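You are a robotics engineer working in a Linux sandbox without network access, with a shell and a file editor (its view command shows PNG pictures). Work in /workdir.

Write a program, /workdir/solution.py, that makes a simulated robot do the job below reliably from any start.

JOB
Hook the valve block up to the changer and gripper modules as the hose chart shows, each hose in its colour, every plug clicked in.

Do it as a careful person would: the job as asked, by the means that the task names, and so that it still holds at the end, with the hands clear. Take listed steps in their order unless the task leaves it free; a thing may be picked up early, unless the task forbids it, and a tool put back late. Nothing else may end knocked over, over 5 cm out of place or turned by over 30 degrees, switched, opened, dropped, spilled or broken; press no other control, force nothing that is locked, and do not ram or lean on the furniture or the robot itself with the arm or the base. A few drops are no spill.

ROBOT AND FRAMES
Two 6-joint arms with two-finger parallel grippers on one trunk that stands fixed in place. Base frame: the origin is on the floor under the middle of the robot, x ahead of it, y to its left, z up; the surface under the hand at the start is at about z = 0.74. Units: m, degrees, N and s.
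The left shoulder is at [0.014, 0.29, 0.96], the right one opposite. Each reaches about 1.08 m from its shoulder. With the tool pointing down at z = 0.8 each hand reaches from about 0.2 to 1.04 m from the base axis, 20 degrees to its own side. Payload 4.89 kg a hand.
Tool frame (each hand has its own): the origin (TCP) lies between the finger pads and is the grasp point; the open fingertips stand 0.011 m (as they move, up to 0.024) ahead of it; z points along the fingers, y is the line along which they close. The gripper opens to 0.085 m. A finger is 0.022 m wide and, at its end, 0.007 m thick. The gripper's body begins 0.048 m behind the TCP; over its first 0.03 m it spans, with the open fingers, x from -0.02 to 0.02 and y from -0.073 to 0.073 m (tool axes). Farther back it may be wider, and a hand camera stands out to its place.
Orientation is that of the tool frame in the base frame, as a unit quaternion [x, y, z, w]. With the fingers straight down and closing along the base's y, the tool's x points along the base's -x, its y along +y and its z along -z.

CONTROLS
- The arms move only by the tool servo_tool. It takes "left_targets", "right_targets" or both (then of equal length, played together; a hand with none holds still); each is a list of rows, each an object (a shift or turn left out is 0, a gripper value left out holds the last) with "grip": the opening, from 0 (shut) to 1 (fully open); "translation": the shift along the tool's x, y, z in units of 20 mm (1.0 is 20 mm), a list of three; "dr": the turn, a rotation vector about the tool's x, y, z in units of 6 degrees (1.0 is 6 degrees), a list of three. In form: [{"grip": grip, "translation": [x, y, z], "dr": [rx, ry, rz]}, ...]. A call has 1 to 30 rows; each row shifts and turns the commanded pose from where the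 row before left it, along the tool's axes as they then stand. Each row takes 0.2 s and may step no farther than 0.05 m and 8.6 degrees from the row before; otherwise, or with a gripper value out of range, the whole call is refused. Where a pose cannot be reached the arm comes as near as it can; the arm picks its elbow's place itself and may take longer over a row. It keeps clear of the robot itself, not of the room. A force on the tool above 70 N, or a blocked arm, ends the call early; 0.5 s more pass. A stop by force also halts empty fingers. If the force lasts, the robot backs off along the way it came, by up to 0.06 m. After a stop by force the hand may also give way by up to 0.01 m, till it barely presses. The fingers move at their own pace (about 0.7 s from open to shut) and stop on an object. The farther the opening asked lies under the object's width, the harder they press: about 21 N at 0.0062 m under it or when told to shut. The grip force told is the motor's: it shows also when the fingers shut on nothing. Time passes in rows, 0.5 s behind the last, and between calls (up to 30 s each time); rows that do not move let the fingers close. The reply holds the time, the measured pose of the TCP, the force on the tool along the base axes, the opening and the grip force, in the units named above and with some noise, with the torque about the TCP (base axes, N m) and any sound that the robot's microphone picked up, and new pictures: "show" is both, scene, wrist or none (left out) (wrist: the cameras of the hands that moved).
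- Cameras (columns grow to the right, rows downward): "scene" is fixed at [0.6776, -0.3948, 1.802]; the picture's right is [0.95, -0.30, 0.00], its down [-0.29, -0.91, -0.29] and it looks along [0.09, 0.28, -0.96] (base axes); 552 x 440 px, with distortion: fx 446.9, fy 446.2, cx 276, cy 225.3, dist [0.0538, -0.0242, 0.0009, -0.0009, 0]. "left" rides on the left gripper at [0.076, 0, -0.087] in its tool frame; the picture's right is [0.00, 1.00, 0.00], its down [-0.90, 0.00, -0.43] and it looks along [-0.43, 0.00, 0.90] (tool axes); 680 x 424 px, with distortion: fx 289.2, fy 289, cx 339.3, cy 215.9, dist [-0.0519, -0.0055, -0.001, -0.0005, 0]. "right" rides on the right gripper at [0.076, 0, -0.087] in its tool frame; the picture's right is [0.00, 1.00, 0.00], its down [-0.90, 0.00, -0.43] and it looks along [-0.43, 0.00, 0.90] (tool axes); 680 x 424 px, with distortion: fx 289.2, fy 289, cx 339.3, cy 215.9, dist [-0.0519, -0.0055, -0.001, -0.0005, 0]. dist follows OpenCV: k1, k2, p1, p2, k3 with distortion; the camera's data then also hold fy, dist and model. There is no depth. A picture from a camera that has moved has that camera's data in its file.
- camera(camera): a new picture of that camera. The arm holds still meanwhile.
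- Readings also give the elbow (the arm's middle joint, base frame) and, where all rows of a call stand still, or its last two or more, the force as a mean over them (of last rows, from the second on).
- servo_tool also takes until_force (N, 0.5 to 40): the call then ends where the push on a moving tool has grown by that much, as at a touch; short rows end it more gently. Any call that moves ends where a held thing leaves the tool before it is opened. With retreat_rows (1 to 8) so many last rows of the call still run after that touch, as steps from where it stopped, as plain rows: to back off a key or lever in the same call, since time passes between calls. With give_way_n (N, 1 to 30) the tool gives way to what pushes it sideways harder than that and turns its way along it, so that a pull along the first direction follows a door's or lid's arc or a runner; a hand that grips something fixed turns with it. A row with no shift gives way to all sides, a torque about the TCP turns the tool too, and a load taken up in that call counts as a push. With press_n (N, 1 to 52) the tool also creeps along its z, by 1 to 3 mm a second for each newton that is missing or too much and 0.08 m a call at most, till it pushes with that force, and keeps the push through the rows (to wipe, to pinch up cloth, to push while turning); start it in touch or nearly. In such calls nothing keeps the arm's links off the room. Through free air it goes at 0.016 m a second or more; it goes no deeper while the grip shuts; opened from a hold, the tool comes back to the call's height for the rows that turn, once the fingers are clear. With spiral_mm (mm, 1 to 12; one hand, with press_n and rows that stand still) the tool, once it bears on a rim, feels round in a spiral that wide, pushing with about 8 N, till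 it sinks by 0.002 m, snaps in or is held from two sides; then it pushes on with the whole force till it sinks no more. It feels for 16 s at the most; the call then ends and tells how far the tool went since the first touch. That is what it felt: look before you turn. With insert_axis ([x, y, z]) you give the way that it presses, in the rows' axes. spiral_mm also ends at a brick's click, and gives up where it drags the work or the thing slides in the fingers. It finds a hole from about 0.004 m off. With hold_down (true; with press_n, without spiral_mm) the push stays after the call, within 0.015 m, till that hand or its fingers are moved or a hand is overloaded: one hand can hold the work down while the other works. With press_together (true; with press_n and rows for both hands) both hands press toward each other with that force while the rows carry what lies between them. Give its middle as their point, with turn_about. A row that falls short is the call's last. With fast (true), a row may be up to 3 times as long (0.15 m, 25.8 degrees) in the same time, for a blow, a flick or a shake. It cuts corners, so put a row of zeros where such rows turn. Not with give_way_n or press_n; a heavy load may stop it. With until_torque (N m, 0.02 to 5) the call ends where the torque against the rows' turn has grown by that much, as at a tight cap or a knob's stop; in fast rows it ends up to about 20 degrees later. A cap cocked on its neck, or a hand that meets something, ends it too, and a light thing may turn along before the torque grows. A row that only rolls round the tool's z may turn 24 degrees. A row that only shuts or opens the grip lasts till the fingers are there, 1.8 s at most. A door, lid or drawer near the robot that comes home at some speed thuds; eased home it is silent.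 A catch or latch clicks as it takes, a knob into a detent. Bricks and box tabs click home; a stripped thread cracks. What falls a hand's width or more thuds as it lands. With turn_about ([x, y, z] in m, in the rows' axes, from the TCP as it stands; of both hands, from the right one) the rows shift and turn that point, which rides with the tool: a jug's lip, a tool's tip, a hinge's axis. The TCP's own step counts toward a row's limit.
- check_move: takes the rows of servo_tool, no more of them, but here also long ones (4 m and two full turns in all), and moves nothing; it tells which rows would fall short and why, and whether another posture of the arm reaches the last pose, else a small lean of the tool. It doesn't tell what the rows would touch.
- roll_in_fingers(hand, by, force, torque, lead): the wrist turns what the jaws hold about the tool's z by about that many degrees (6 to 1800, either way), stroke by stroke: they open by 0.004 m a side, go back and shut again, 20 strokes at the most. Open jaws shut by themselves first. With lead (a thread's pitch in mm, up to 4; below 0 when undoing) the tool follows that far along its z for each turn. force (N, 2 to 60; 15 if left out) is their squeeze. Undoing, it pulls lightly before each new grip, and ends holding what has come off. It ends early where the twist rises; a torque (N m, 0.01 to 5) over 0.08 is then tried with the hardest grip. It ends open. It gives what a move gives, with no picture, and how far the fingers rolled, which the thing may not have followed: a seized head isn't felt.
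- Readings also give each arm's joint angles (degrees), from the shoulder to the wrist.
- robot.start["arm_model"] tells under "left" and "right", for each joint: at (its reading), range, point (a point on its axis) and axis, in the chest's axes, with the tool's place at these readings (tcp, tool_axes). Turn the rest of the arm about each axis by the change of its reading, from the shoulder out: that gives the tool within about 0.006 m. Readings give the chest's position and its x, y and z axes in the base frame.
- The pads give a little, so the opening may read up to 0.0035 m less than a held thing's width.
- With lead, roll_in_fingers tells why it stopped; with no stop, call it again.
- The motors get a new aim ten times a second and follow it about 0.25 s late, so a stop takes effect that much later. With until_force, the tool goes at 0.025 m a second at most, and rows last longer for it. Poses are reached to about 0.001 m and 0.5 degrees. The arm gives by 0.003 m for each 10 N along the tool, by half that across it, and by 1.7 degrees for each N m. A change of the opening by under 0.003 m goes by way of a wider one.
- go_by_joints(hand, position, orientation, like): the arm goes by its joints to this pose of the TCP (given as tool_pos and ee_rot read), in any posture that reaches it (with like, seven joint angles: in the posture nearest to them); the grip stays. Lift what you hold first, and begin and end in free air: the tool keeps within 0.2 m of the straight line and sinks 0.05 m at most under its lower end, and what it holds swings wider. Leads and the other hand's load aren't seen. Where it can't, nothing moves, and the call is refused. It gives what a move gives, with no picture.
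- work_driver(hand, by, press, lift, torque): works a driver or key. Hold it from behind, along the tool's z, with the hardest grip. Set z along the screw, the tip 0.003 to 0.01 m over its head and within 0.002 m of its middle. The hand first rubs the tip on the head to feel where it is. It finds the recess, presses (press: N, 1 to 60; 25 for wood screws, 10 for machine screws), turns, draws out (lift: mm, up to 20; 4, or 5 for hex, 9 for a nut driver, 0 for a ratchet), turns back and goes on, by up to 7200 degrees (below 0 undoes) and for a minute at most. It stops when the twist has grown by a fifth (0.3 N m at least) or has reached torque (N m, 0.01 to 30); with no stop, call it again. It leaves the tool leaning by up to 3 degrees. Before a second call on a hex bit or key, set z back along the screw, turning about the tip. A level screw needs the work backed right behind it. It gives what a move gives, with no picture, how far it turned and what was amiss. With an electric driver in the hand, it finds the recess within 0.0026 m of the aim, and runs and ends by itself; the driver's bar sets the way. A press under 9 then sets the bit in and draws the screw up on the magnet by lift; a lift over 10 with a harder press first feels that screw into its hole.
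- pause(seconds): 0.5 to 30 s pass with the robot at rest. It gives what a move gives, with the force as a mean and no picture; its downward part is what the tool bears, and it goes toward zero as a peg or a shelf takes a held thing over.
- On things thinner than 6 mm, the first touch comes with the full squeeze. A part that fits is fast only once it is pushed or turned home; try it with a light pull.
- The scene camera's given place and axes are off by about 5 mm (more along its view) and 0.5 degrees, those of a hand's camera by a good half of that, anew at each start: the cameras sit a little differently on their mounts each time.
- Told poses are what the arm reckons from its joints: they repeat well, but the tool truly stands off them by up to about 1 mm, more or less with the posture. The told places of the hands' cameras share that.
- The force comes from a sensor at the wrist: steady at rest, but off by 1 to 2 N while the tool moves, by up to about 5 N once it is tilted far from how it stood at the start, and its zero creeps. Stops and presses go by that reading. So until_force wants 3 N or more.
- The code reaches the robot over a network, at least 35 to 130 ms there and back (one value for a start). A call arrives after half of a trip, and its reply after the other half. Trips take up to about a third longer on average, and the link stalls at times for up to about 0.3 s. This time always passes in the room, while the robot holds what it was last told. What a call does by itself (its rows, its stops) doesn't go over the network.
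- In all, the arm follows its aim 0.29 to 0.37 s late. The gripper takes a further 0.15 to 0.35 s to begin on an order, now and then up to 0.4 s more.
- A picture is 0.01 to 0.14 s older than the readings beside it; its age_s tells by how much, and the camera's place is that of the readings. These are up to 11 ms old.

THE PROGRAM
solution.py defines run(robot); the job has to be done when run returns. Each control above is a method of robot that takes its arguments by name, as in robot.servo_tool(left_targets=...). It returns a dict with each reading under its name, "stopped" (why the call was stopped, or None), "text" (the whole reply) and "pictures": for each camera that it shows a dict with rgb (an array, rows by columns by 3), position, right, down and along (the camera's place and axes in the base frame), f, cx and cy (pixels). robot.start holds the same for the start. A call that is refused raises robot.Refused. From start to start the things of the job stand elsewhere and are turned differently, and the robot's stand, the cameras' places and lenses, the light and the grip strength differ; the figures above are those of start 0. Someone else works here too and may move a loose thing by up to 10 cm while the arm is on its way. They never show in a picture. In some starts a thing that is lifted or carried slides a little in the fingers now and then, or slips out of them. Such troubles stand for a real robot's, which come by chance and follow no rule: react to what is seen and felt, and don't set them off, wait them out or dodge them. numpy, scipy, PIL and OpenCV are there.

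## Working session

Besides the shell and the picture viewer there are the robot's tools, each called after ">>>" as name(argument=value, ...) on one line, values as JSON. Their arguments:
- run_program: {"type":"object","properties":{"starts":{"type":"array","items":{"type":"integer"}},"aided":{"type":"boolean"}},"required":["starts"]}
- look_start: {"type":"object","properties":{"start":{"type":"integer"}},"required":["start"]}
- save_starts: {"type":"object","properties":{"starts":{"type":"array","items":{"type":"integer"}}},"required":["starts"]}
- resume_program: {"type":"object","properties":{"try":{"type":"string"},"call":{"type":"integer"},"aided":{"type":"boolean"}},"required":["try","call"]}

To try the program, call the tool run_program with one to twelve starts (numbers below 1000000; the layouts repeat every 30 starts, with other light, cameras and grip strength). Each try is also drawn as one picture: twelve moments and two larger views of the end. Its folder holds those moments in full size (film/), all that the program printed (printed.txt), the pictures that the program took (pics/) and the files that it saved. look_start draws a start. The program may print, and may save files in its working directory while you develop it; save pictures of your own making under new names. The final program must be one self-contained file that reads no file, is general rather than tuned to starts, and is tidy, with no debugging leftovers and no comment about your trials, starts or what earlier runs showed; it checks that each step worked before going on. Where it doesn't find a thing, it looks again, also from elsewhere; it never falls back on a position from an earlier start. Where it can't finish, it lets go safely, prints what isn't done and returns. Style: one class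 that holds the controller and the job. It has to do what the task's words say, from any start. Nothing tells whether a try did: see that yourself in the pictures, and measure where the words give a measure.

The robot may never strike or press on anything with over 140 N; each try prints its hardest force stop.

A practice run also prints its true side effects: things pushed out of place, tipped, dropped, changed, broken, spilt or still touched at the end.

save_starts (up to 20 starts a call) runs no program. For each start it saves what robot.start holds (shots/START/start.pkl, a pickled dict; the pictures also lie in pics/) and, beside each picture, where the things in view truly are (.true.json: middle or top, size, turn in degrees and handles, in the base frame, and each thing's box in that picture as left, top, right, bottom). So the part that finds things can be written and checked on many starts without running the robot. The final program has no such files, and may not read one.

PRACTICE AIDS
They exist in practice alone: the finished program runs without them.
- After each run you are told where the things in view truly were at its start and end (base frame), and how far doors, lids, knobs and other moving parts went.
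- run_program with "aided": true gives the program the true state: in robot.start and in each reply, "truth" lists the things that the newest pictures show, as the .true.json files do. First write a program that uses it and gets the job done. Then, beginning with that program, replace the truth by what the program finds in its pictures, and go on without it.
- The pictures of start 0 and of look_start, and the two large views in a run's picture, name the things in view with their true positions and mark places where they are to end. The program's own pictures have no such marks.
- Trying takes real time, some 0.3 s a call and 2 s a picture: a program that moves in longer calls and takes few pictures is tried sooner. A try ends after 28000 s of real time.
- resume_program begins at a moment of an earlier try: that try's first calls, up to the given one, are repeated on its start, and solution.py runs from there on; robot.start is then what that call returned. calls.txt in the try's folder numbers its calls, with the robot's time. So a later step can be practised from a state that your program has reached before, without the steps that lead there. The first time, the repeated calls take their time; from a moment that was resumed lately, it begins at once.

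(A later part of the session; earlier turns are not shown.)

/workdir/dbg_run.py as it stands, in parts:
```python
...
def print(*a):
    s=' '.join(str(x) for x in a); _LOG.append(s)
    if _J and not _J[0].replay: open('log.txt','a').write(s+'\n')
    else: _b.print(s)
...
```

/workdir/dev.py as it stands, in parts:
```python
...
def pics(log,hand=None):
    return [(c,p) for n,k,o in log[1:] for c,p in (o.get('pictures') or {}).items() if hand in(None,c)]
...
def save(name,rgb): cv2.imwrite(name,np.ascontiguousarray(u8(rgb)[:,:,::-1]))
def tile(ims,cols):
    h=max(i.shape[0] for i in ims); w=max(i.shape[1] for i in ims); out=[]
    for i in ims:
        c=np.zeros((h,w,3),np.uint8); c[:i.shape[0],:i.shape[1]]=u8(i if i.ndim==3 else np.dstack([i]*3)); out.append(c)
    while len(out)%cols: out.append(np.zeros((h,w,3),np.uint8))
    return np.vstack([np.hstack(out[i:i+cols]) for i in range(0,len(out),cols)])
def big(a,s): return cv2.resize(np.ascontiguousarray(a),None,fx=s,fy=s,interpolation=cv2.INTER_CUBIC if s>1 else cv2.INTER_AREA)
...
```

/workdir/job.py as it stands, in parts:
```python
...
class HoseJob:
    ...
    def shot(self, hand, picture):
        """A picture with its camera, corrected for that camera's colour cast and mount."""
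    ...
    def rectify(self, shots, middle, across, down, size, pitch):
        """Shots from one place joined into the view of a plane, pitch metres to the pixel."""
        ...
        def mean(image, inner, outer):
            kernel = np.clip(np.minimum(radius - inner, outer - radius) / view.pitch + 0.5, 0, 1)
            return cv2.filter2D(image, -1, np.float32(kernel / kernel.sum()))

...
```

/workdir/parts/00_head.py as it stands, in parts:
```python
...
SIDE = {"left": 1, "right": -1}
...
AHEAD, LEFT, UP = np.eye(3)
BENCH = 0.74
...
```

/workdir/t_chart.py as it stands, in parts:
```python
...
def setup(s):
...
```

```bash
cd /workdir; cat parts/50_plugs.py parts/55_hoses.py
```

```text
    # ------------------------------------------------------------------- plugs

    @staticmethod
    def plug_pattern(gap):
        """Points just in and outside a plug's outlines (mm along it, across it and toward the
        camera), with the weights that they give to the sleeve's colour and to brass."""
        rows = [(-10, 2, 6.5, 1, 0), (-2, 2, 6.5, 1, 0)]
        for sign in (1, -1):
            inward = sign * gap
            rows += [(along, 7 - inward, 0, sign, 0) for along in (-14, -9, -4, 1)]
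            rows += [(-18.5, 5.4 - inward, -2.5, sign, 0), (-21 + inward, 3.4 - sign, -1.5, sign, 0)]
            for across, up in ((2, 7), (5, 5)):
                rows += [(5 + inward, across, up, 0, sign), (11 - inward, across, up, 0, sign / 2)]
        return rows

    @staticmethod
    def hose_pattern(gap):
        """The same for a short piece of hose."""
        return [(along, across, 0, weight, 0) for along in (-9, -4.5, 0, 4.5, 9)
                for across, weight in ((0.7, 1), (2.2 + gap, -0.7))]

    def agreement(self, shots, colour, pattern, parts):
        """How well parts (rows of x, y, z, yaw, pitch) agree with the shots, 1 at best."""
        pattern = np.r_[pattern, np.multiply(pattern, [1, -1, 1, 1, 1])]
        points, weights = pattern[:, :3] / 1000, pattern[:, 3:] / np.maximum(pattern[:, 3:], 0).sum()
        axis = self.heading(parts[:, 3], parts[:, 4])
        score = 0
        for shot in shots:
            across = np.cross(axis, shot.eye - parts[:, :3])
            across /= np.linalg.norm(across, axis=1, keepdims=True)
            frames = np.stack([axis, across, np.cross(across, axis)], 1)
            pixels = self.project(shot, parts[:, None, :3] + points @ frames)
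            values = self.sample(self.colour_maps(shot), pixels)
            score = score + values[..., colour] @ weights[:, 0] + values[..., BRASS] @ weights[:, 1]
        return score / len(shots)

    def fit(self, shots, colour, pattern, guesses, spread, gaps, count=500):
        """Refines guesses of a plug or a piece of hose by random steps along the rows of
        `spread`; steps and pattern narrow from round to round."""
        parts, spread = np.atleast_2d(guesses), np.array(spread, float)
        for gap in gaps:
            steps = self.random.normal(size=(count, len(spread))) @ spread
            parts = np.r_[parts, self.random.choice(parts, count) + steps]
            scores = self.agreement(shots, colour, pattern(gap), parts)
            parts, spread = parts[np.argsort(-scores)[:12]], spread * 0.6
        return Record(colour=colour, at=parts[0, :3], yaw=self.wrap(parts[0, 3]), pitch=parts[0, 4],
                      score=scores.max(), eye=shots[0].eye, port=None)

    def find_plugs(self, view, colour, keep):
        """The plugs of one colour in the part of a view from above that `keep` marks."""
        solid = cv2.GaussianBlur(cv2.blur(self.colour_maps(view)[..., colour] * keep, (7, 7)), (0, 0), 1.3)
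        spread = np.diag([0.003, 0.003, 0, 8, 0])
        plugs = []
        for point in self.locate(view, self.peaks(solid, 0.55, 7)[:30]):
            point[2] = BENCH + PLUG_RADIUS
            guesses = np.array([[*point + ahead * self.heading(yaw), yaw, 0]
                                for yaw in range(0, 360, 15) for ahead in (0, 0.005, 0.01)])
            scores = self.agreement([view], colour, self.plug_pattern(2.5), guesses)
            plugs.append(self.fit([view], colour, self.plug_pattern, guesses[np.argsort(-scores)[:8]],
                                  spread, (2.5, 2, 1.8), 150))
        return [plug for plug in plugs if plug.score > 0.45]

    def tail(self, plug):
        return plug.at - PLUG_HALF * self.heading(plug.yaw, plug.pitch)

    def close_look(self, hand, part, yaw):
        """Poses for pictures of a part from two sides, and a spare one from lower down."""
        outward = np.sign(part.at[1] - self.ports[:, 1].mean()) * np.sign(np.cos(np.radians(yaw)))
        sides = [(0.07, -0.07), (0.12 * outward, 0), (-0.12 * outward, 0)]
        if part.at[0] > self.ports[:, 0].min() - 0.01:
            sides = sides[1:]
        for turn, elevation, pair in product((yaw, yaw / 2, 0), (62, 50), sides):
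            poses = [self.viewpoint(part.at, 0.21, turn, elevation, side) for side in pair]
            poses.append(self.viewpoint(part.at, 0.23, turn, elevation - 20, np.mean(pair)))
            if all(self.reaches(hand, pose) for pose in poses):
                return poses
        raise RuntimeError("there is no way to look closely")

    def locate_part(self, shots, part, pattern):
        """Where a part that was seen from above lies in space."""
        sight = (part.eye - part.at) / (part.eye - part.at)[2]
        guesses = [[*part.at + rise * sight, part.yaw, 0] for rise in (0, 0, 0, 0.005, 0.012, 0.022, 0.035)]
        spread = np.diag([0.004, 0.004, 0.004, 9, 10])
        if pattern == self.hose_pattern:
            spread[:2, :3] = 0.003 * self.heading(part.yaw + 90), 0.004 * sight
            spread[2] = 0
        return self.fit(shots, part.colour, pattern, guesses, spread, (3, 2.2, 1.6, 1.2, 1, 1, 1), 900)

    def crowding(self, shots, pose, part, radius):
        """Volume in mm3 of other hoses and plugs where the fingers would go, or between them."""
        x, y, z = np.meshgrid(np.arange(-0.011, 0.012, 0.002), np.arange(-0.04, 0.04, 0.0015),
                              np.arange(-0.03, 0.024, 0.002))
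        inside = np.abs(y) < READY * 0.0425 + 0.0075 + 0.4 * np.maximum(0.012 - z, 0)
        points = pose[:3] + self.attitude(pose).apply(np.c_[x[inside], y[inside], z[inside]])
        points = points[points[:, 2] > BENCH + 0.001]
        axis = self.heading(part.yaw, part.pitch)
        filled, clear_of_part = 1, False
        for shot in shots:
            values = self.sample(self.colour_maps(shot), self.project(shot, points))[:, :BRASS]
            across = np.cross(axis, points - shot.eye)
            beside = np.abs(across @ (part.at - shot.eye)) / np.linalg.norm(across, axis=1) > radius + 0.0015
            filled = np.minimum(filled, values)
            clear_of_part = clear_of_part + beside * 1
        return 6 * int(np.sum((filled.max(axis=1) > 0.5) & (clear_of_part >= len(shots) - 0)))

    # ------------------------------------------------------------------- hoses

    def panorama(self, places):
        """The bench from above, as each hand's camera sees it from its place along the blocks."""
        depth = self.ports[:, 0].mean() - 0.225
        shots = [self.look({hand: [self.placed(CAMERA, [depth, y, BENCH + 0.36], 0, tilt)]
                            for hand, y in places.items()}, grip=1) for tilt in (14, -18)]
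        middle = np.r_[self.ports[:, :2].mean(axis=0) - [0.16, 0], BENCH + 0.004]
        return [self.rectify([taken[hand] for taken in shots], middle, -LEFT, -AHEAD,
                             (1.44, 0.56), 0.00125) for hand in places]

    def block_gap(self, points):
        """How far points lie outside the ground that the blocks and the chart stand on."""
        ahead = self.ports[:, 0].min() - points[..., 0]
        beside = np.maximum(points[..., 1] - self.ports[0, 1], self.ports[-1, 1] - points[..., 1]) - 0.02
        return np.hypot(np.maximum(ahead, 0), np.maximum(beside, 0))

    def seated_plug(self, port, view):
        """A plug in a port, as it shows in a view from above."""
        at = self.locate(view, self.project(view, self.ports[port] - SEATED * AHEAD))
        return Record(colour=self.seated[port], at=at, yaw=0.0, pitch=0.0, port=port, eye=view.eye)

    def overview(self, views):
        """Joins views from above; each part comes from the camera that is nearest to it."""
        rows, columns = views[0].seen.shape
        ground = self.locate(views[0], np.dstack(np.meshgrid(np.arange(columns), np.arange(rows))))
        source = np.argmin([np.abs(ground[..., 1] - view.eye[1]) + ~view.seen for view in views], axis=0)
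        plugs, maps = [], 0
        for index, view in enumerate(views):
            keep = view.seen & (self.block_gap(ground) > 0)
            maps = maps + self.colour_maps(view) * (keep & (source == index))[..., None]
            keep &= cv2.dilate(np.uint8(source == index), np.ones((1, 51))) > 0
            seated = [self.seated_plug(port, view) for port in self.seated]
            plugs += [plug for colour in range(len(COLOURS)) for plug in self.find_plugs(view, colour, keep)
                      if all(np.linalg.norm(plug.at - other.at) > 0.015
                             for other in seated if other.colour == colour)]
        seen = np.any([view.seen for view in views], axis=0)
        scene = Record(**{**vars(views[0]), "maps": maps, "seen": seen, "ground": ground, "plugs": []})
        for plug in sorted(plugs, key=lambda plug: -plug.score):
            if all(np.linalg.norm(plug.at - other.at) > 0.0115 for other in scene.plugs):
                scene.plugs.append(plug)
        return scene

    @staticmethod
    def on_map(scene, points):
        """Pixels of a view from above that lie under points."""
        return (points - scene.origin) @ scene.axes[:2].T / scene.pitch

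    def outline(self, scene, plugs, margin):
        """Mask of the plugs in a view from above."""
        mask = np.zeros(scene.seen.shape, np.uint8)
        for plug in plugs:
            ends = plug.at + np.outer([-0.015, 0.009], self.heading(plug.yaw))
            one, other = np.int32(np.round(self.on_map(scene, ends))).tolist()
            cv2.line(mask, one, other, 1, round(2 * (PLUG_RADIUS + margin) / scene.pitch))
        return mask > 0

    def hose_likeness(self, scene, colour):
        """1 along the middle of a hose of that colour, 0 on bare bench, and between where
        something else may hide it."""
        maps = cv2.GaussianBlur(scene.maps[..., :BRASS], (0, 0), 0.6)
        ridges = maps / np.maximum(cv2.dilate(maps, np.ones((5, 5))), 0.25)
        hidden = 0.55 * np.maximum(np.delete(ridges, colour, 2).max(axis=2), ~scene.seen)
        likeness = np.maximum(np.minimum(ridges[..., colour] / 0.85, 1), hidden)
        return np.float32(np.where(self.outline(scene, scene.plugs, 0.001), 0.55, likeness))

    def trace(self, scene, likeness, plug, others):
        """Follows the hose from a plug by a beam search; gives the cost and the course of the
        best way of a hose's length to each of the other plugs."""
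        step = 0.005
        turns = np.radians([0, -4, 4, -10, 10, -19, 19, -32, 32])

        def outlet(end):
            tail, middle = self.on_map(scene, np.array([self.tail(end), end.at])) @ [1, 1j]
            return tail, np.angle(tail - middle)

        start, angle = outlet(plug)
        sideways = np.linspace(-2, 2, 3)[:, None] * 1j * np.exp(1j * angle)
        places, angles = (part.ravel() for part in np.broadcast_arrays(start + sideways, angle + turns))
        costs = np.zeros(len(places))
        history, best = [], {}
        outlets = [outlet(other) for other in others]
        raised = [0 if plug.port is None and other.port is None else 0.015 for other in others]
        for count in range(1, int(1.2 * HOSE_LENGTH / step)):
            angles = (angles[:, None] + turns).ravel()
            move = step / scene.pitch * np.exp(1j * angles)
            places = np.repeat(places, len(turns)) + move
            gain = sum(self.sample(likeness, np.c_[at.real, at.imag]) for at in (places, places - move / 2))
            costs = (costs[:, None] + 2 * turns ** 2).ravel() + 1 - gain / 2
            order = np.argsort(costs)
            cells = (places.real // 2.5 * 1000 + places.imag // 2.5) * 100 + angles % (2 * np.pi) // 0.2
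            kept = order[np.sort(np.unique(cells[order], return_index=True)[1])[:700]]
            places, angles, costs = places[kept], angles[kept], costs[kept]
            history.append((places, kept // len(turns)))
            for index, (end, outward) in enumerate(outlets if count * step > 0.7 * HOSE_LENGTH else ()):
                miss = np.abs(places - end) * scene.pitch
                excess = count * step + miss - HOSE_LENGTH - raised[index]
                total = (costs + (miss / 0.005) ** 2 + 2 * (1 + np.cos(angles - outward))
                         + np.hypot(1, excess / 0.01) - 1)
                state = np.argmin(total)
                if miss[state] < 0.012 and total[state] < best.get(index, (np.inf,))[0]:
                    best[index] = (total[state], count, state)
        ways = {}
        for index, (cost, count, state) in best.items():
            course = []
            for places, parents in history[count - 1::-1]:
                course.append(places[state])
                state = parents[state]
            course = np.array([start] + course[::-1])
            ways[index] = cost, self.locate(scene, np.c_[course.real, course.imag])
        return ways

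    def pairings(self, ends, ways):
        """Every way to pair ends off, with its cost; an end may stay single."""
        if not ends:
            return [(0.0, [])]
        first, options = ends[0], []
        for cost, pairs in self.pairings(ends[1:], ways):
            options.append((cost + 14, pairs + [(first,)]))
        for other in ends[1:]:
            if (first, other) in ways:
                options += [(cost + ways[first, other][0], pairs + [(first, other)])
                            for cost, pairs in self.pairings([end for end in ends[1:] if end != other], ways)]
        return options

    def find_hoses(self, scene, colour, anchors):
        """Pairs the loose plugs of a colour, and the seated ones whose hose is still loose."""
        count = 2 * sum(row[2] == colour for row in self.chart) - list(self.seated.values()).count(colour)
        ends = [plug for plug in anchors if plug.colour == colour]
        ends += [plug for plug in scene.plugs if plug.colour == colour][:count + 1]
        likeness = self.hose_likeness(scene, colour)
        ways = {}
        for one, plug in enumerate(ends):
            for other, (cost, course) in self.trace(scene, likeness, plug, ends).items():
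                pair = min(one, other), max(one, other)
                cost += self.unlikelihood(ends[pair[0]], ends[pair[1]])
                if one != other and ends[pair[1]].port is None and cost < ways.get(pair, (np.inf,))[0]:
                    ways[pair] = cost, course if one < other else course[::-1]
        options = sorted(self.pairings(list(range(len(ends))), ways))
        hoses = []
        for pair in options[0][1]:
            rival = min((cost for cost, pairs in options if pair not in pairs), default=np.inf)
            course = ways[pair][1] if len(pair) == 2 else np.array([self.tail(ends[pair[0]])])
            hoses.append(Record(colour=colour, ends=[ends[index] for index in pair], course=course,
                                certainty=rival - options[0][0]))
        return hoses

    def unlikelihood(self, one, other):
        """Cost of pairing a seated plug with one that lies where another hose's plug lay before."""
        unmoved = any(plug.colour == other.colour and np.linalg.norm(plug.at - other.at) < 0.012
                      and abs(self.wrap(plug.yaw - other.yaw)) < 20 for plug in self.strangers)
        return 5.0 if one.port is not None and unmoved else 0.0

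    def survey(self, places, colours):
        """Looks at the bench from above and makes out the loose hoses of these colours."""
        views = self.panorama(places)
        self.edges = self.edges or self.find_edges(views)
        scene = self.overview(views)
        anchors = [self.seated_plug(port, min(views, key=lambda view: abs(view.eye[1] - self.ports[port, 1])))
                   for row in self.open_rows() for port in row[:2] if port in self.seated]
        scene.hoses = [hose for colour in colours for hose in self.find_hoses(scene, colour, anchors)]
        return scene

    def find_edges(self, views):
        """The bench's front edge, and how far it surely reaches to either side of the blocks."""
        middle = (self.ports[0] + self.ports[-1]) / 2

        def first_step(view, start, outward, length):
            reach = np.arange(0, length, 0.002)
            lines = np.linspace(-0.1, 0.1, 60)[:, None, None] * np.cross(outward, UP)
            pixels = self.on_map(view, start + lines + reach[:, None] * outward)
            shade = np.log(self.sample(view.rgb, pixels) + 1)
            steps = np.abs(np.median(shade[:, 3:] - shade[:, :-3], axis=0)).max(axis=1)
            return reach[np.argmax(np.r_[steps > max(0.035, 4 * np.median(steps)), True])]

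        spare = min(first_step(view, self.ports[end] + [-0.16, 0.1 * side, 0], side * LEFT, 0.26)
                    for view, end, side in zip(views, (0, -1), SIDE.values()))
        depth = min(first_step(view, np.array([middle[0] - 0.15, view.eye[1], 0]), -AHEAD, 0.26)
                    for view in views)
        return Record(front=middle[0] - 0.15 - depth, left=self.ports[0, 1] + 0.1 + spare,
                      right=self.ports[-1, 1] - 0.1 - spare)
```

```bash
cd /workdir; cat parts/60_handle.py parts/65_aside.py parts/70_job.py
```

```text
    # ---------------------------------------------------------------- handling

    @staticmethod
    def grip_point(tilt):
        """Middle of a held plug in the tool frame, the fingers tilted that much against it."""
        cos, sin = np.cos(np.radians(tilt)), np.sin(np.radians(tilt))
        return HEEL + 0.015 * np.array([-cos, 0, sin]) + 0.0058 * np.array([-sin, 0, -cos])

    def backed(self, pose, distance):
        """A pose drawn back along the fingers."""
        return self.shifted(pose, -distance * self.attitude(pose).apply(UP))

    def clears_blocks(self, at, yaw):
        """Whether gripper and camera keep off the blocks when they take something there."""
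        corners = np.array(list(product((0.005, -0.04, -0.13), (0.046, -0.046))))
        return self.block_gap(at + corners @ self.heading(np.array([yaw, yaw + 90]))).min() > 0.001

    def plug_grasp(self, plug, port):
        """Hand, tilt against the plug and pose with which it can be taken and put into a port."""
        if not self.clears_blocks(plug.at, plug.yaw):
            return None
        hands = sorted(SIDE, key=lambda hand: -SIDE[hand] * (2 * self.ports[port, 1] + plug.at[1]))
        for tilt, hand, turns in product((20, 28), hands, (0, 360, -360)):
            held = self.grip_point(tilt)
            pose = self.placed(held, plug.at, plug.yaw + turns, np.clip(tilt + plug.pitch, -10, 38))
            ends = pose, self.placed(held, self.ports[port] - 0.006 * AHEAD, 0, tilt)
            if all(self.reaches(hand, end) and self.reaches(hand, self.backed(end, 0.09)) for end in ends):
                return hand, tilt, pose
        return None

    def note_setback(self, at):
        self.setbacks.append(at)

    def setbacks_at(self, at):
        """How often something went wrong at about this place."""
        return sum(np.linalg.norm((at - place)[:2]) < 0.025 for place in self.setbacks)

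    def take(self, hand, pose, low, high):
        """Closes the fingers at a pose; the opening has to end between low and high."""
        self.go(hand, self.backed(pose, 0.09), self.backed(pose, 0.03), grip=READY)
        self.go(hand, pose, step=0.01)
        if np.linalg.norm(self.force(hand)) > 14:
            raise RuntimeError("something is in the fingers' way")
        self.set_grip(hand, 0)
        if not low < self.opening(hand) < high:
            raise RuntimeError("the fingers missed it")
        self.picked = hand, pose

    def let_go(self, hand):
        self.picked = None
        self.set_grip(hand, READY)
        self.go(hand, self.backed(self.aim[hand], 0.025), self.backed(self.aim[hand], 0.09))

    def carry(self, hand, *path, **options):
        """Moves with something in the fingers, and checks that it is still there."""
        before = self.opening(hand)
        self.go(hand, *path, **options)
        if self.opening(hand) < 0.5 * before:
            raise RuntimeError("it slipped out of the fingers")

    def connect(self, rough, port, anchor=None):
        """Picks a loose plug up and clicks it into a port; gives False if it is too hemmed in."""
        hand, _, pose = self.plug_grasp(rough, port)
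        self.make_room(hand)
        tries = self.setbacks_at(rough.at)
        self.note_setback(rough.at)
        poses = self.close_look(hand, rough, pose[3])
        shots = [self.look_from(hand, pose, grip=READY) for pose in poses[:2]]
        for spare in (poses[2], None):
            plug = self.locate_part(shots, rough, self.plug_pattern)
            if abs(plug.at[2] - BENCH - PLUG_RADIUS) < 0.002 and abs(plug.pitch) < 5:
                plug.at[2], plug.pitch = (plug.at[2] + BENCH + PLUG_RADIUS) / 2, 0.0
            grasp = self.plug_grasp(plug, port)
            if plug.score < 0.4 or grasp is None or grasp[0] != hand:
                raise RuntimeError("the plug is not where it was seen")
            _, tilt, pose = grasp
            crowding = self.crowding(shots, pose, plug, PLUG_RADIUS)
            if crowding < 40 or spare is None:
                break
            shots.append(self.look_from(hand, spare))
        if crowding > 100 * 2 ** tries:
            return False
        self.take(hand, pose, 0.0105, 0.0165)
        held = self.attitude(pose).inv().apply(plug.at - pose[:3])
        self.bring(hand, port, held, pose[4] - plug.pitch, anchor)
        self.insert(hand, port, plug.colour, held, pose[4] - plug.pitch)
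        self.setbacks.pop()
        return True

    def facing(self, hand, port, held, tilt, gap, shift=(0, 0, 0)):
        """Pose that holds the plug in line with a port, its tip `gap` short of the face."""
        socket = self.sockets[hand][port]
        return self.placed(held, socket[:3] + shift - (PLUG_HALF + gap) * self.heading(socket[3]),
                           socket[3], tilt)

    def bring(self, hand, port, held, tilt, anchor):
        """Carries the plug over the other hoses to just above its port, its own hose kept slack."""
        first = self.backed(self.aim[hand], 0.02)
        lifted = self.backed(self.aim[hand], CARRY - self.aim[hand][2])
        lifted[0] = min(lifted[0], self.ports[port, 0] - 0.05)
        if anchor is not None:
            toward = (self.ports[anchor] - lifted[:3]) * [1, 1, 0]
            slack = toward * max(1 - 0.33 / np.linalg.norm(toward), 0)
            first, lifted = self.shifted(first, 0.1 * slack), self.shifted(lifted, 0.6 * slack)
        above = self.facing(hand, port, held, tilt, 0.011, 0.028 * UP)
        self.carry(hand, first, lifted, self.backed(above, CARRY - above[2]), above,
                   step=0.025, rest=1, show="wrist")

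    def held_plug(self, hand, colour, held, tilt):
        """Place in the tool frame and tilt of the plug as the last picture shows it, and the
        line of sight to it, along which its place stays uncertain."""
        shot, pose = self.shot(hand, self.state["pictures"][hand]), self.pose(hand)
        turn = self.attitude(pose)
        at = pose[:3] + turn.apply(held)
        sight = (at - shot.eye) / np.linalg.norm(at - shot.eye)
        spread = [[*0.003 * np.cross(sight, LEFT), 0, 0], [*0.001 * LEFT, 0, 0], [0, 0, 0, 0, 7]]
        plug = self.fit([shot], colour, self.plug_pattern, [*at, pose[3], pose[4] - tilt], spread,
                        (2.5, 1.8, 1.2, 0.9, 0.7, 0.7))
        if plug.score < 0.35 or abs(plug.pitch) > 20:
            raise RuntimeError("the plug sits badly in the fingers")
        return turn.inv().apply(plug.at - pose[:3]) * [1, 0, 1], pose[4] - plug.pitch, turn.inv().apply(sight)

    def push(self, hand, port, held, tilt, shift, force):
        """Pushes the plug toward its seat until it resists; gives how far its tip is in."""
        goal = self.facing(hand, port, held, tilt, SEATED - PLUG_HALF - 0.012, shift)
        if self.servo({hand: self.rows(self.aim[hand], [goal], 0.0016)}, until_force=force):
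            self.aim[hand] = goal
        pose, socket = self.pose(hand), self.sockets[hand][port]
        middle = pose[:3] + self.attitude(pose).apply(held)
        return (middle - socket[:3]) @ self.heading(socket[3]) + PLUG_HALF

    def insert(self, hand, port, colour, held, tilt):
        """Clicks the held plug into the port; after a miss it feels about for the hole."""
        held, tilt, sight = self.held_plug(hand, colour, held, tilt)
        for attempt, (across, up) in enumerate(((0, 0), (0, 0), (0, 3), (0, -3), (3, 0), (-3, 0))):
            shift = (across * LEFT + up * UP) / 1000
            self.carry(hand, self.facing(hand, port, held, tilt, 0.007, shift), step=0.012)
            depth = self.push(hand, port, held, tilt, shift, 12)
            if "snap" not in self.heard and depth > 0.003:
                depth = self.push(hand, port, held, tilt, shift, 18)
            if "snap" in self.heard:
                self.seated[port] = colour
                self.let_go(hand)
                return
            if attempt == 0 and abs(depth) < 0.006:
                held = held - sight * depth / self.attitude(self.aim[hand]).apply(sight)[0]
        self.carry(hand, self.facing(hand, port, held, tilt, 0.011), step=0.012)
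        raise RuntimeError("the plug would not click in")

    def recover(self):
        """Puts down what a hand still holds, and lifts both hands clear."""
        if self.picked and self.opening(self.picked[0]) > 0.002:
            hand, pose = self.picked
            self.picked = None
            here = self.aim[hand]
            self.go(hand, self.shifted(here, max(CARRY - here[2], 0) * UP),
                    self.backed(pose, CARRY - pose[2]), self.backed(pose, 0.012), step=0.025)
        self.picked = None
        for hand in SIDE:
            if self.aim[hand][2] < CARRY:
                self.let_go(hand)

    # ------------------------------------------------------------ laying aside

    def clutter(self, scene, hose):
        """Mask of all hoses and plugs but one hose's own."""
        own = np.uint8(self.outline(scene, hose.ends, 0.004))
        cv2.polylines(own, [np.int32(np.round(self.on_map(scene, hose.course)))], False, 1, 7)
        coloured = scene.maps[..., :BRASS] > 0.25
        coloured[own > 0, hose.colour] = False
        if hose.colour != COLOURS.index("yellow"):
            coloured[self.outline(scene, hose.ends, 0.004), COLOURS.index("yellow")] = False
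        return coloured.any(axis=2)

    def room(self, scene, mask):
        """Distance of each place in a view from above from what a mask marks."""
        return cv2.distanceTransform(np.uint8(~mask), cv2.DIST_L2, 3) * scene.pitch

    def finger_room(self, scene, room, at, yaw):
        """Free room round the place where the fingers would come down."""
        offsets = np.array(list(product((-0.007, 0, 0.007), (-0.014, -0.005, 0.005, 0.014))))
        points = at + offsets @ self.heading(np.array([yaw, yaw + 90]))
        return float(self.sample(room, self.on_map(scene, points)).min())

    def under_row(self, row, points):
        """Whether points lie where a row's hose arches once it is connected."""
        ports = self.ports[list(row[:2])]
        return ((np.abs(points[..., 1] - ports[:, 1].mean()) < np.ptp(ports[:, 1]) / 2 + 0.03)
                & (points[..., 0] > ports[:, 0].mean() - 0.24))

    def hose_holds(self, scene, hose):
        """Places to take a hose by, the best first: near its middle, or near its loose plug if
        the other one is seated."""
        room = self.room(scene, self.clutter(scene, hose) | self.outline(scene, hose.ends, 0))
        tethered = hose.ends[0].port is not None
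        holds = []
        for index in range(4, len(hose.course) - 4, 2):
            at, rest = hose.course[index], (len(hose.course) - 1 - index) * 0.005
            run = hose.course[index + 2] - hose.course[index - 2]
            yaw = np.degrees(np.arctan2(run[1], run[0]))
            far = np.delete(hose.course, np.s_[max(index - 6, 0):index + 7], axis=0)
            free = min(self.finger_room(scene, room, at, yaw), np.linalg.norm(far - at, axis=1).min() - 0.016)
            off = rest - 0.04 if tethered else rest - HOSE_LENGTH / 2
            if abs(off) < 0.1 and at[0] > self.edges.front + 0.008 and self.block_gap(at) > 0.03:
                lengths = [rest] if tethered else [rest, HOSE_LENGTH - rest]
                holds.append(Record(colour=hose.colour, at=at, yaw=yaw, eye=scene.eye, lengths=lengths,
                                    cost=10 * abs(off) + 150 * max(0.008 - free, 0) + self.setbacks_at(at)))
        return sorted(holds, key=lambda hold: hold.cost)

    def resting_places(self, scene, hose, hold, rows, goal):
        """Places (x, y, yaw) to lay the hose down at, with its plugs in the open, away from these
        rows and the bench's edges, and near the goal; the best first."""
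        taken = self.clutter(scene, hose) | (self.block_gap(scene.ground) < 0.015) | ~scene.seen
        for row in rows:
            taken |= self.under_row(row, scene.ground)
        room = self.room(scene, taken)
        others = [plug for plug in scene.plugs if all(plug is not end for end in hose.ends)]
        spacing = self.room(scene, self.outline(scene, others, 0) | (self.block_gap(scene.ground) <= 0))
        tethered = len(hold.lengths) == 1
        places = np.array(list(product(np.arange(self.edges.front + 0.035, self.ports[0, 0], 0.02),
                                       np.arange(self.edges.right + 0.1, self.edges.left - 0.1, 0.015),
                                       range(-120, 121, 15))))
        start, along = np.c_[places[:, :2], np.zeros(len(places))], self.heading(places[:, 2])
        cost = 0.004 * np.abs(places[:, 2])
        for length in hold.lengths:
            plug = start + (length + PLUG_HALF) * along
            edge = np.min([self.edges.left - plug[:, 1], plug[:, 1] - self.edges.right,
                           plug[:, 0] - self.edges.front + 0.04], axis=0)
            free = self.sample(room, self.on_map(scene, plug))
            cost += (25 * np.maximum(0.06 - free, 0) + 60 * np.maximum(0.12 - edge, 0)
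                     + 1.5 * np.abs(plug[:, 1] - goal)) * (2 if tethered else 1)
        legs = start + np.linspace(0, max(hold.lengths), 8)[:, None, None] * along
        cost += 30 * np.maximum(0.05 - self.sample(spacing, self.on_map(scene, legs)).min(axis=0), 0)
        order = np.argsort(cost)
        return zip(places[order], cost[order])

    def laying_path(self, pose, hold, hose, place):
        """Poses that lift the hose until its plugs hang free, and draw it out taut at a place."""
        hang = max(hold.lengths) + 2 * PLUG_HALF
        loose = np.mean([end.at for end in hose.ends if end.port is None], axis=0)
        along, quarter = self.heading(place[2]), 90 * (len(hold.lengths) - 1)
        yaw = min((place[2] + turn + side for turn in (-360, 0, 360) for side in (quarter, -quarter)),
                  key=lambda yaw: abs(yaw - pose[3]) + abs(yaw))
        offset = np.radians(place[2] - yaw)

        def pose_at(point, height, lean):
            return self.placed(HEEL * UP, np.r_[point[:2], BENCH + height], yaw,
                               lean * np.cos(offset), lean * np.sin(offset))

        touch = np.r_[place[:2], 0] + (hang + 0.01) * along
        path = [self.shifted(pose, 0.03 * UP),
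                np.r_[(hold.at + loose)[:2] / 2, BENCH + hang + 0.085, pose[3:]],
                pose_at(touch - 0.02 * along, hang + 0.06, 25), pose_at(touch, hang, 25)]
        for angle in np.radians([15, 30, 45, 60, 75]):
            radius = hang + 0.008 * angle - 0.005
            path.append(pose_at(touch - radius * np.sin(angle) * along, radius * np.cos(angle), 25 * np.cos(angle)))
        return path + [pose_at(place, 0.02, 0)]

    def lay_aside(self, scene, hose, rows, goal):
        """Takes a hose up and lays it where its plugs are free of these rows and easy to pick."""
        self.moves_aside += 1
        anchor = hose.ends[0].port
        options = []
        for hold in self.hose_holds(scene, hose)[:3]:
            places = list(self.resting_places(scene, hose, hold, rows, goal))[:6000:2]
            for hand, turn in product(SIDE, (0, 180, -180)):
                pose = self.placed(HEEL * UP, hold.at, hold.yaw + turn, 0)
                if not (self.reaches(hand, pose) and self.clears_blocks(hold.at, pose[3])):
                    continue
                for place, cost in places:
                    if np.hypot(place[0] - 0.06, place[1] - 0.42 * SIDE[hand]) > 0.9:
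                        continue
                    if anchor is not None and np.hypot(*place[:2] - self.ports[anchor, :2]) > 0.39 - hold.lengths[0]:
                        continue
                    path = self.laying_path(pose, hold, hose, place)
                    slack = anchor is None or all(
                        np.linalg.norm(step[:3] - self.ports[anchor]) < HOSE_LENGTH - hold.lengths[0] - 0.01
                        for step in path[1:])
                    if slack and all(self.reaches(hand, step) for step in path):
                        options.append((cost + hold.cost + 0.002 * abs(pose[3]), hand, hold, pose[3], place))
                        break
        if not options:
            raise RuntimeError("there is no way to lay the hose aside")
        _, hand, hold, yaw, place = min(options, key=lambda option: option[0])
        self.make_room(hand)
        self.note_setback(hold.at)
        shots = [self.look_from(hand, pose, grip=READY) for pose in self.close_look(hand, hold, yaw)[:2]]
        piece = self.locate_part(shots, hold, self.hose_pattern)
        if piece.score < 0.4:
            raise RuntimeError("the hose is not where it was seen")
        tip = np.r_[piece.at[:2], BENCH if piece.at[2] < BENCH + 0.005 else piece.at[2] - 0.0035]
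        pose = self.placed(HEEL * UP, tip, yaw + self.wrap(piece.yaw - hold.yaw), 0)
        self.take(hand, pose, 0.0015, 0.0055)
        path = self.laying_path(pose, hold, hose, place)
        self.carry(hand, *path[:3], step=0.025, rest=4)
        self.carry(hand, *path[3:], step=0.02)
        self.let_go(hand)
        self.setbacks.pop()

    # --------------------------------------------------------------------- job

    def open_rows(self):
        return [row for row in self.chart if not all(port in self.seated for port in row[:2])]

    def awkwardness(self, scene, hose):
        """For each end of a hose, how hemmed in it is; and how much lies on top of the hose."""
        clutter = self.clutter(scene, hose)
        ends = []
        for plug in hose.ends:
            others = [end for end in hose.ends if end is not plug]
            room = self.room(scene, clutter | self.outline(scene, others, 0))
            free = self.finger_room(scene, room, plug.at - 0.005 * self.heading(plug.yaw), plug.yaw)
            ends.append(max(1 - free / 0.006, 0) + self.setbacks_at(plug.at))
        colours = self.sample(scene.maps, self.on_map(scene, hose.course))[:, :BRASS]
        covered = np.sum((colours.argmax(axis=1) != hose.colour) & (colours.max(axis=1) > 0.3))
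        return ends, min(covered / 4, 1)

    def first_move(self, hose, row, hemmed):
        """Cost, plug and port of the best way to begin a row with a hose as it lies."""
        moves = [(np.inf, None, None)]
        for (plug, other), (port, second) in product(permutations((hose.ends * 2)[:2]), permutations(row[:2])):
            span = np.linalg.norm((other.at - self.ports[port])[:2])
            travel = np.sign(self.ports[port, 1] - plug.at[1])
            if span < 0.52 and self.plug_grasp(plug, port) and self.plug_grasp(other, second):
                cost = 4 * max(span - 0.25, 0) + 1.5 * hemmed[hose.ends[0] is not plug]
                cost += 0.5 * ((plug.at[1] - other.at[1]) * (self.ports[port, 1] - self.ports[second, 1]) < 0)
                cost += 0.7 * (travel * (other.at[1] - plug.at[1]) > 0)
                moves.append((cost + 0.5 * hemmed[hose.ends[0] is plug and len(hemmed) - 1], plug, port))
        return min(moves, key=lambda move: move[0])

    def plan(self, hoses, rows, costs, buried):
        """Order of rows and hoses with the least laying aside; costs are those of a direct start."""
        @lru_cache(maxsize=None)
        def best(left, unused):
            aside = frozenset().union(*(buried[row] for row in rows if row not in left))
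            plans = [(6.0 * len(left), ())]
            for row, index in product(left, unused):
                if hoses[index].colour == row[2]:
                    rest = unused - {index}
                    now, later = costs[row, index]
                    cost = len(buried[row] & rest - aside)
                    cost += 0 if index in aside else now if len(left) == len(rows) else later
                    further, steps = best(left - {row}, rest)
                    plans.append((cost + further, ((row, index),) + steps))
            return min(plans)

        return best(frozenset(rows), frozenset(range(len(hoses))))[1]

    def begin_row(self):
        """Plugs in the first end of a hose, or lays a hose aside to prepare for that."""
        middle = (self.ports[0, 1] + self.ports[-1, 1]) / 2
        shift = 0.03 * self.random.uniform(-1, 1) * bool(self.setbacks)
        scene = self.survey({hand: middle + shift + 0.25 * side for hand, side in SIDE.items()},
                            range(len(COLOURS)))
        hoses, rows = scene.hoses, self.open_rows()
        states = [self.awkwardness(scene, hose) for hose in hoses]
        moves, costs = {}, {}
        for row, (index, hose) in product(rows, enumerate(hoses)):
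            if hose.colour == row[2]:
                hemmed, covered = states[index]
                moves[row, index] = self.first_move(hose, row, hemmed)
                costs[row, index] = (min(moves[row, index][0], 1.6) + 0.6 * covered + 3 * (len(hose.ends) == 1),
                                     min(self.first_move(hose, row, [0, 0])[0], 1.2))
        patient = self.moves_aside < 14
        buried = {row: frozenset(index for index, hose in enumerate(hoses) if patient and len(hose.ends) == 2
                                 and self.under_row(row, np.array([end.at for end in hose.ends])).any())
                  for row in rows}
        steps = self.plan(hoses, rows, costs, buried)
        if not steps:
            self.note_setback(np.zeros(3))
            raise RuntimeError("no hose of a wanted colour is in sight")
        row, index = steps[0]
        cost, plug, port = moves[row, index]
        blockers = buried[row] - {index}
        if blockers or plug is None or (cost > 1.6 and patient):
            index = min(blockers, key=lambda other: states[other][1], default=index)
            turn = next((count for count, step in enumerate(steps) if step[1] == index), len(steps) - 1)
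            earlier = [done for done in self.chart if done not in rows] + [step[0] for step in steps[:turn]]
            self.lay_aside(scene, hoses[index], earlier, self.ports[list(steps[turn][0][:2]), 1].mean())
            return
        self.strangers = [end for hose in hoses if hose is not hoses[index] for end in hose.ends]
        self.trailing = hoses[index].ends[hoses[index].ends[0] is plug and -1].at
        self.connect(plug, port)

    def finish_row(self, row):
        """Follows the hose from the row's seated plug, and plugs in its other end."""
        anchor, port = row[:2] if row[0] in self.seated else row[1::-1]
        between = (self.ports[anchor, 1] + self.trailing[1]) / 2
        hose = None
        for offset in (0, 0.1, -0.1):
            place = np.clip(between, *self.ports[anchor, 1] + [-0.15, 0.15]) + offset
            hand = "left" if place > 0 else "right"
            self.make_room(hand)
            seen = self.survey({hand: place}, [row[2]])
            found = next(hose for hose in seen.hoses if hose.ends[0].port == anchor)
            if len(found.ends) == 2 and (hose is None or found.certainty > hose.certainty):
                scene, hose = seen, found
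            if hose and hose.certainty > 3:
                break
        if hose is None:
            self.seats_in_doubt = True
            raise RuntimeError("the hose's other end is not in sight")
        plug = hose.ends[1]
        self.trailing = plug.at
        if not (self.plug_grasp(plug, port) and self.connect(plug, port, anchor)):
            done = [other for other in self.chart if other not in self.open_rows()]
            self.lay_aside(scene, hose, done, self.ports[port, 1])

    def check_seats(self):
        """Looks at every plug that should be seated, and pushes home one that stands out."""
        self.seats_in_doubt = False
        for ports in np.array_split(np.arange(len(self.ports)), 4):
            if not any(port in self.seated for port in ports):
                continue
            middle = self.ports[ports].mean(axis=0)
            hand = "left" if middle[1] > 0 else "right"
            self.make_room(hand)
            shot = self.look_from(hand, self.viewpoint(middle - 0.015 * AHEAD, 0.22, 0, 60), grip=1)
            for port in filter(self.seated.__contains__, ports.tolist()):
                socket, out = self.sockets[hand][port], np.arange(-0.002, 0.011, 0.0005)
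                parts = np.c_[socket[:3] - np.outer(SEATED + out, self.heading(socket[3])),
                              np.tile([socket[3], 0], (len(out), 1))]
                scores = self.agreement([shot], self.seated[port], self.plug_pattern(1.2), parts)
                self.seat_scores = (port, scores.max(), out[scores.argmax()])
                print("seat", self.seat_scores)

    def run(self):
        try:
            self.find_ports()
            self.chart = self.read_chart(self.calibrate("left") + self.calibrate("right"))
        except RuntimeError as trouble:
            print(f"Not done: no hose is connected, because {trouble}.")
            return
        for _ in range(70):
            try:
                self.recover()
                if self.seats_in_doubt or not self.open_rows():
                    self.check_seats()
                rows = self.open_rows()
                if not rows:
                    break
                begun = [row for row in rows if row[0] in self.seated or row[1] in self.seated]
                if begun:
                    self.finish_row(begun[0])
                else:
                    self.begin_row()
            except RuntimeError as trouble:
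                print(f"Trying again: {trouble}.")
        self.recover()
        self.move({hand: [self.rest_pose(hand)] for hand in SIDE}, grip=1)
        if self.open_rows():
            print("Not done: valves", *(self.chart.index(row) + 1 for row in self.open_rows()))


def run(robot):
    HoseJob(robot).run()
```

```bash
cd /workdir; cat mk.py dbg_base.py dbg_run.py dev.py t_plan.py t_chart.py t_survey.py; ls runs runs/* | head -80
```

```text
import sys,glob
src=''.join(open(f).read() for f in sorted(glob.glob('/workdir/parts/*.py')))
open('/workdir/job.py','w').write(src)
for f in sys.argv[1:]: src+=open(f).read()
if len(sys.argv)>1 and sys.argv[1]=='/dev/null' or len(sys.argv)>1: open('/workdir/solution.py','w').write(src)
compile(src,'x','exec')


import pickle as _pk, time as _time
class _Rec:
    def __init__(s, r):
        s._r = r; s.start = r.start; s.Refused = r.Refused; s.log = [('start', {}, s._strip(r.start))]
    def _strip(s, d):
        d = dict(d)
        if d.get('pictures'): d['pictures'] = {k: {a: b for a, b in v.items() if a != 'rgb'} for k, v in d['pictures'].items()}
        return d
    def __getattr__(s, name):
        f = getattr(s._r, name)
        def call(**kw):
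            out = f(**kw); s.log.append((name, kw, s._strip(out)))
            if len(s.log) % 20 == 0: s.save()
            return out
        return call
    def save(s): _pk.dump(s.log, open('log.pkl', 'wb'))
import builtins as _b, traceback as _tb
_LOG=[]
def print(*a):
    s=' '.join(str(x) for x in a); _LOG.append(s)
    if _J and not _J[0].replay: open('log.txt','a').write(s+'\n')
    else: _b.print(s)
_J=[]
def _f(x):
    if isinstance(x,Record):
        if hasattr(x,'ends'): return 'H['+','.join(_f(e) for e in x.ends)+f' c{x.certainty:.0f}]'
        if hasattr(x,'at'): return f"{'RYB'[x.colour]}({x.at[0]:.4f},{x.at[1]:.4f},{x.at[2]:.4f} y{x.yaw:.0f} p{getattr(x,'pitch',0):.0f} s{getattr(x,'score',0):.2f})"
        if hasattr(x,'hoses'): return f'scene({len(x.plugs)} plugs, {[len(h.ends) for h in x.hoses]}, cert {min([h.certainty for h in x.hoses],default=0):.1f})'
        return '#'
    if isinstance(x,np.ndarray): return str(np.round(x,4).tolist()) if x.size<8 else '#'
    if isinstance(x,(float,np.floating)): return f'{x:.4f}'
    if isinstance(x,(list,tuple)): return '('+','.join(_f(e) for e in x)+')' if len(x)<10 else '#'
    if isinstance(x,dict): return '{'+','.join(f'{k}:{_f(v)}' for k,v in x.items())+'}' if len(x)<4 else '#'
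    return '#' if callable(x) else str(x)
def _wrap(name,pre,post):
    f=getattr(HoseJob,name)
    def g(s,*a,**k):
        n=lambda: f"[{len(s.robot.log)-1 if not s.replay else s.robot.i} t{s.state['clock']:.0f}]"
        if pre: print(n(),name,*[_f(x) for x in a])
        out=f(s,*a,**k)
        if post: print('  ',n(),name,'->',_f(out),post(s,a) if callable(post) else '')
        return out
    setattr(HoseJob,name,g)
_wrap('connect',1,0); _wrap('lay_aside',1,0); _wrap('survey',0,1); _wrap('locate_part',0,1); _wrap('crowding',0,1); _wrap('plan',0,1); _wrap('read_chart',0,lambda s,a:_f(s.mount))
_wrap('find_edges',0,lambda s,a:''); _wrap('held_plug',0,lambda s,a:'was '+_f(a[2])+_f(a[3]))
_wrap('take',0,lambda s,a:f"{a[0]} {_f(a[1])} op {s.opening(a[0])} F {s.force(a[0])}")
_wrap('push',0,lambda s,a:f"{s.heard} F {s.force(a[0])} op {s.opening(a[0])} {s.state['stopped']}")
def run(robot,replay=False):
    r=robot if replay else _Rec(robot); j=HoseJob(r); j.replay=replay; _J[:]=[j]
    try: j.run()
    except Exception: print(_tb.format_exc()); _b.print(_tb.format_exc()[-600:])
    finally:
        if not replay: r.save(); _b.print(len(j.seated),'seated; aside',j.moves_aside,'|',' '.join(l[14:] for l in _LOG if l.startswith('Trying'))[:700])
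import pickle,glob,json,cv2,numpy as np,importlib,os,sys,time
import job
from job import *
np.set_printoptions(suppress=True,precision=4,linewidth=170)
class Lazy(dict):
    def __missing__(s,k):
        if k=='rgb': return cv2.imread(s['file'])[:,:,::-1].copy()
        raise KeyError(k)
def load(run):
    d=run if run.startswith('runs') else 'runs/'+run
    log=pickle.load(open(d+'/log.pkl','rb'))
    files={c:sorted(glob.glob(f'{d}/pics/*_{c}.png'),key=lambda f:int(os.path.basename(f).split('_')[0])) for c in('left','right','scene')}
    for name,kw,out in log:
        for c in list(out.get('pictures') or {}):
            p=out['pictures'][c]=Lazy(out['pictures'][c]); p['file']=files[c].pop(0) if files[c] else None
    return log
class Done(BaseException): pass
class Replay:
    class Refused(Exception): pass
    def __init__(s,run,stop=None,strict=True):
        s.log=load(run); s.start=s.log[0][2]; s.i=0; s.stop=stop or len(s.log); s.strict=strict
    def __getattr__(s,name):
        def call(**kw):
            s.i+=1
            if s.i>=min(s.stop,len(s.log)): raise Done()
            n,k,out=s.log[s.i]
            if n!=name or set(k)!=set(kw):
                print('DIVERGED at',s.i,n,list(k),name,list(kw)); raise Done()
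            return out
        return call
def pics(log,hand=None):
    return [(c,p) for n,k,o in log[1:] for c,p in (o.get('pictures') or {}).items() if hand in(None,c)]
def u8(a): return np.clip(a,0,255).astype(np.uint8)
def save(name,rgb): cv2.imwrite(name,np.ascontiguousarray(u8(rgb)[:,:,::-1]))
def tile(ims,cols):
    h=max(i.shape[0] for i in ims); w=max(i.shape[1] for i in ims); out=[]
    for i in ims:
        c=np.zeros((h,w,3),np.uint8); c[:i.shape[0],:i.shape[1]]=u8(i if i.ndim==3 else np.dstack([i]*3)); out.append(c)
    while len(out)%cols: out.append(np.zeros((h,w,3),np.uint8))
    return np.vstack([np.hstack(out[i:i+cols]) for i in range(0,len(out),cols)])
def big(a,s): return cv2.resize(np.ascontiguousarray(a),None,fx=s,fy=s,interpolation=cv2.INTER_CUBIC if s>1 else cv2.INTER_AREA)
if os.path.exists('/workdir/tmp/a.png'): os.remove('/workdir/tmp/a.png')
from t_chart import *
for s in (0,2,5,8,11,14):
    j,r,shots=setup(s)
    del j.reaches
    j.chart=[(4+i,m,c) for i,(m,c) in enumerate(zip((1,0,3,2,14,13,17,15,16),(2,0,1,2,0,1,2,0,1)))]
    middle=np.r_[j.ports[:,:2].mean(0)-[0.16,0],BENCH+0.004]
    V=[j.rectify([j.shot(*p) for p in pics(r.log,h)[-2:]],middle,-LEFT,-AHEAD,(1.44,0.56),0.00125) for h in SIDE]
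    j.panorama=lambda p:V
    f=j.plan
    def plan(hoses,*a):
        t=time.time(); st=f(hoses,*a); print(s,round(time.time()-t,1),[(row[0]-3,'RYB'[row[2]],round(float(hoses[i].ends[0].at[1]-j.ports[8,1]),2)) for row,i in st]); return st
    j.plan=plan
    j.connect=lambda *a:print('connect',a[0].at,a[1])
    def cl(hand,hold,yaw): print('aside',hand,hold.at,hold.lengths,yaw,sys._getframe(1).f_locals['place'],sys._getframe(1).f_locals['_']); raise Done()
    j.close_look=cl
    t=time.time()
    try: j.begin_row()
    except Done: pass
    print(vars(j.edges),round(time.time()-t,1))
from dev import *
def setup(s):
    r=Replay(f'008_start{s}'); j=HoseJob(r); P=pics(r.log)
    j.make_room=lambda h:None; j.reaches=lambda h,p:True
    q=[P[1],P[0]]
    j.look_from=lambda h,*p,**k: j.shot(*q.pop(0))
    j.find_ports(); shots=[]
    for h in SIDE:
        Ph=pics(r.log,h)[-9:-2]; q[:]=[Ph[i] for i in(3,1,2,0,5,6)]
        shots+=j.calibrate(h)
    return j,r,shots
if __name__=='__main__':
  ims=[]
  for s in (0,2,5,8,11,14):
    t=time.time(); j,r,shots=setup(s); P=pics(r.log)
    print(s,round(time.time()-t,1),[j.sockets[h][k].round(4).tolist() for h,k in(('left',0),('left',8),('right',8),('right',17))])
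    modules=np.nonzero(j.block!=1)[0]
    labels=np.array([j.port_label(p,shots) for p in modules])
    try: colours,letters=zip(*j.chart_lines(j.shot(*P[2]),9))
    except RuntimeError as e: print(e); continue
    L=(letters-np.mean(letters,0))@(labels-labels.mean(0)).T/384
    _,o=linear_sum_assignment(L,maximize=True)
    marg=min((L[a,o[a]]+L[b,o[b]]-L[a,o[b]]-L[b,o[a]],'ABCDEFGHJ'[o[a]]+'ABCDEFGHJ'[o[b]]) for a,b in combinations(range(9),2))
    print(colours,''.join('ABCDEFGHJ'[k] for k in o),''.join('ABCDEFGHJ'[k] for k in L.argmax(1)),marg)
    ims+=[big(128-60*g.reshape(24,16),3) for g in list(labels)+list(letters)]
  save('tmp/a.png',tile(ims,18))
from t_chart import *
ims=[]
for s in (0,2,5,8,11,14):
    j,r,shots=setup(s)
    middle=np.r_[j.ports[:,:2].mean(0)-[0.16,0],BENCH+0.004]
    t0=time.time()
    V=[j.rectify([j.shot(*p) for p in pics(r.log,h)[-2:]],middle,-LEFT,-AHEAD,(1.44,0.56),0.00125) for h in SIDE]
    v=j.overview(V); t1=time.time()
    im=u8(np.where((v.ground[...,1]>0)[...,None],V[0].rgb,V[1].rgb)*1.2)
    px=lambda P:((P-v.origin)@v.axes[:2].T/v.pitch).round().astype(np.int32)
    for c in range(3):
        P=[p for p in v.plugs if p.colour==c]; L=j.hose_likeness(v,c); out=[]
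        for k,p in enumerate(P):
            a,b=px(np.array([p.at,p.at+0.03*j.heading(p.yaw)])); cv2.line(im,a,b,(0,255,0),1)
            w=j.trace(v,L,p,P); w={i:x for i,x in w.items() if i!=k}
            o=sorted((round(float(x[0]),1),i,len(x[1])) for i,x in w.items())
            out.append(f'{k}:'+'/'.join(f'{i}({c},{n})' for c,i,n in o[:2]))
            if o: cv2.polylines(im,[px(w[o[0][1]][1])],False,(255,255,255),1)
        print(s,c,round(min(p.score for p in P),2),*out)
    print(round(t1-t0,2),round(time.time()-t1,2))
    ims.append(im[40:400,150:1000])
save('tmp/a.png',tile(ims,2))
runs:
003_start0
004_start0
005_start0
006_start0
007_start1
007_start19
007_start21
007_start4
008_start0
008_start11
008_start14
008_start2
008_start5
008_start8

runs/003_start0:
calls.txt
film
film.png
pics
printed.txt
solution.py

runs/004_start0:
calls.txt
film
film.png
pics
printed.txt
solution.py

runs/005_start0:
calls.txt
film
film.png
pics
printed.txt
solution.py

runs/006_start0:
calls.txt
film
film.png
pics
printed.txt
solution.py

runs/007_start1:
calls.txt
film
film.png
pics
printed.txt
solution.py

runs/007_start19:
calls.txt
film
film.png
pics
printed.txt
solution.py

runs/007_start21:
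calls.txt
film
film.png
pics
printed.txt
solution.py

runs/007_start4:
calls.txt
film
film.png
pics
printed.txt
solution.py
```

View /workdir/start0/pics/000_scene.png

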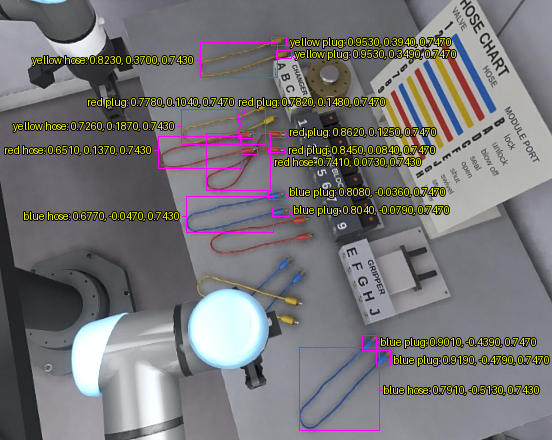

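```bash
cd /workdir; python mk.py; cat > t_edge.py <<'E'
from t_chart import *
import pickle
ims=[];S={}
for s in (0,2,5,8,11,14):
    j,r,shots=setup(s)
    middle=np.r_[j.ports[:,:2].mean(0)-[0.16,0],BENCH+0.004]
    V=[j.rectify([j.shot(*p) for p in pics(r.log,h)[-2:]],middle,-LEFT,-AHEAD,(1.44,0.56),0.00125) for h in SIDE]
    S[s]=(V,j.ports,j.block,j.sockets,j.mount)
    ims+=[big(v.rgb*1.2,0.55) for v in V]
    print(s,j.ports[0],j.ports[-1],(j.ports[0,1]+j.ports[-1,1])/2)
pickle.dump(S,open('tmp/views.pkl','wb'))
save('tmp/a.png',tile(ims,2))
E
python t_edge.py
```

```text
0 [0.9053 0.2742 0.78  ] [ 0.9055 -0.379   0.78  ] -0.0524377380562944
2 [0.9045 0.3259 0.7804] [ 0.9042 -0.3284  0.7808] -0.001272610759356585
5 [0.9043 0.3237 0.7812] [ 0.9056 -0.3299  0.7804] -0.003098632448009092
8 [0.9042 0.3746 0.7802] [ 0.9031 -0.2792  0.7798] 0.04771492864624183
11 [0.904  0.4253 0.7794] [ 0.9045 -0.2293  0.7809] 0.09797433124077298
14 [0.9039 0.2239 0.7796] [ 0.9036 -0.432   0.7799] -0.10406784467583821
```

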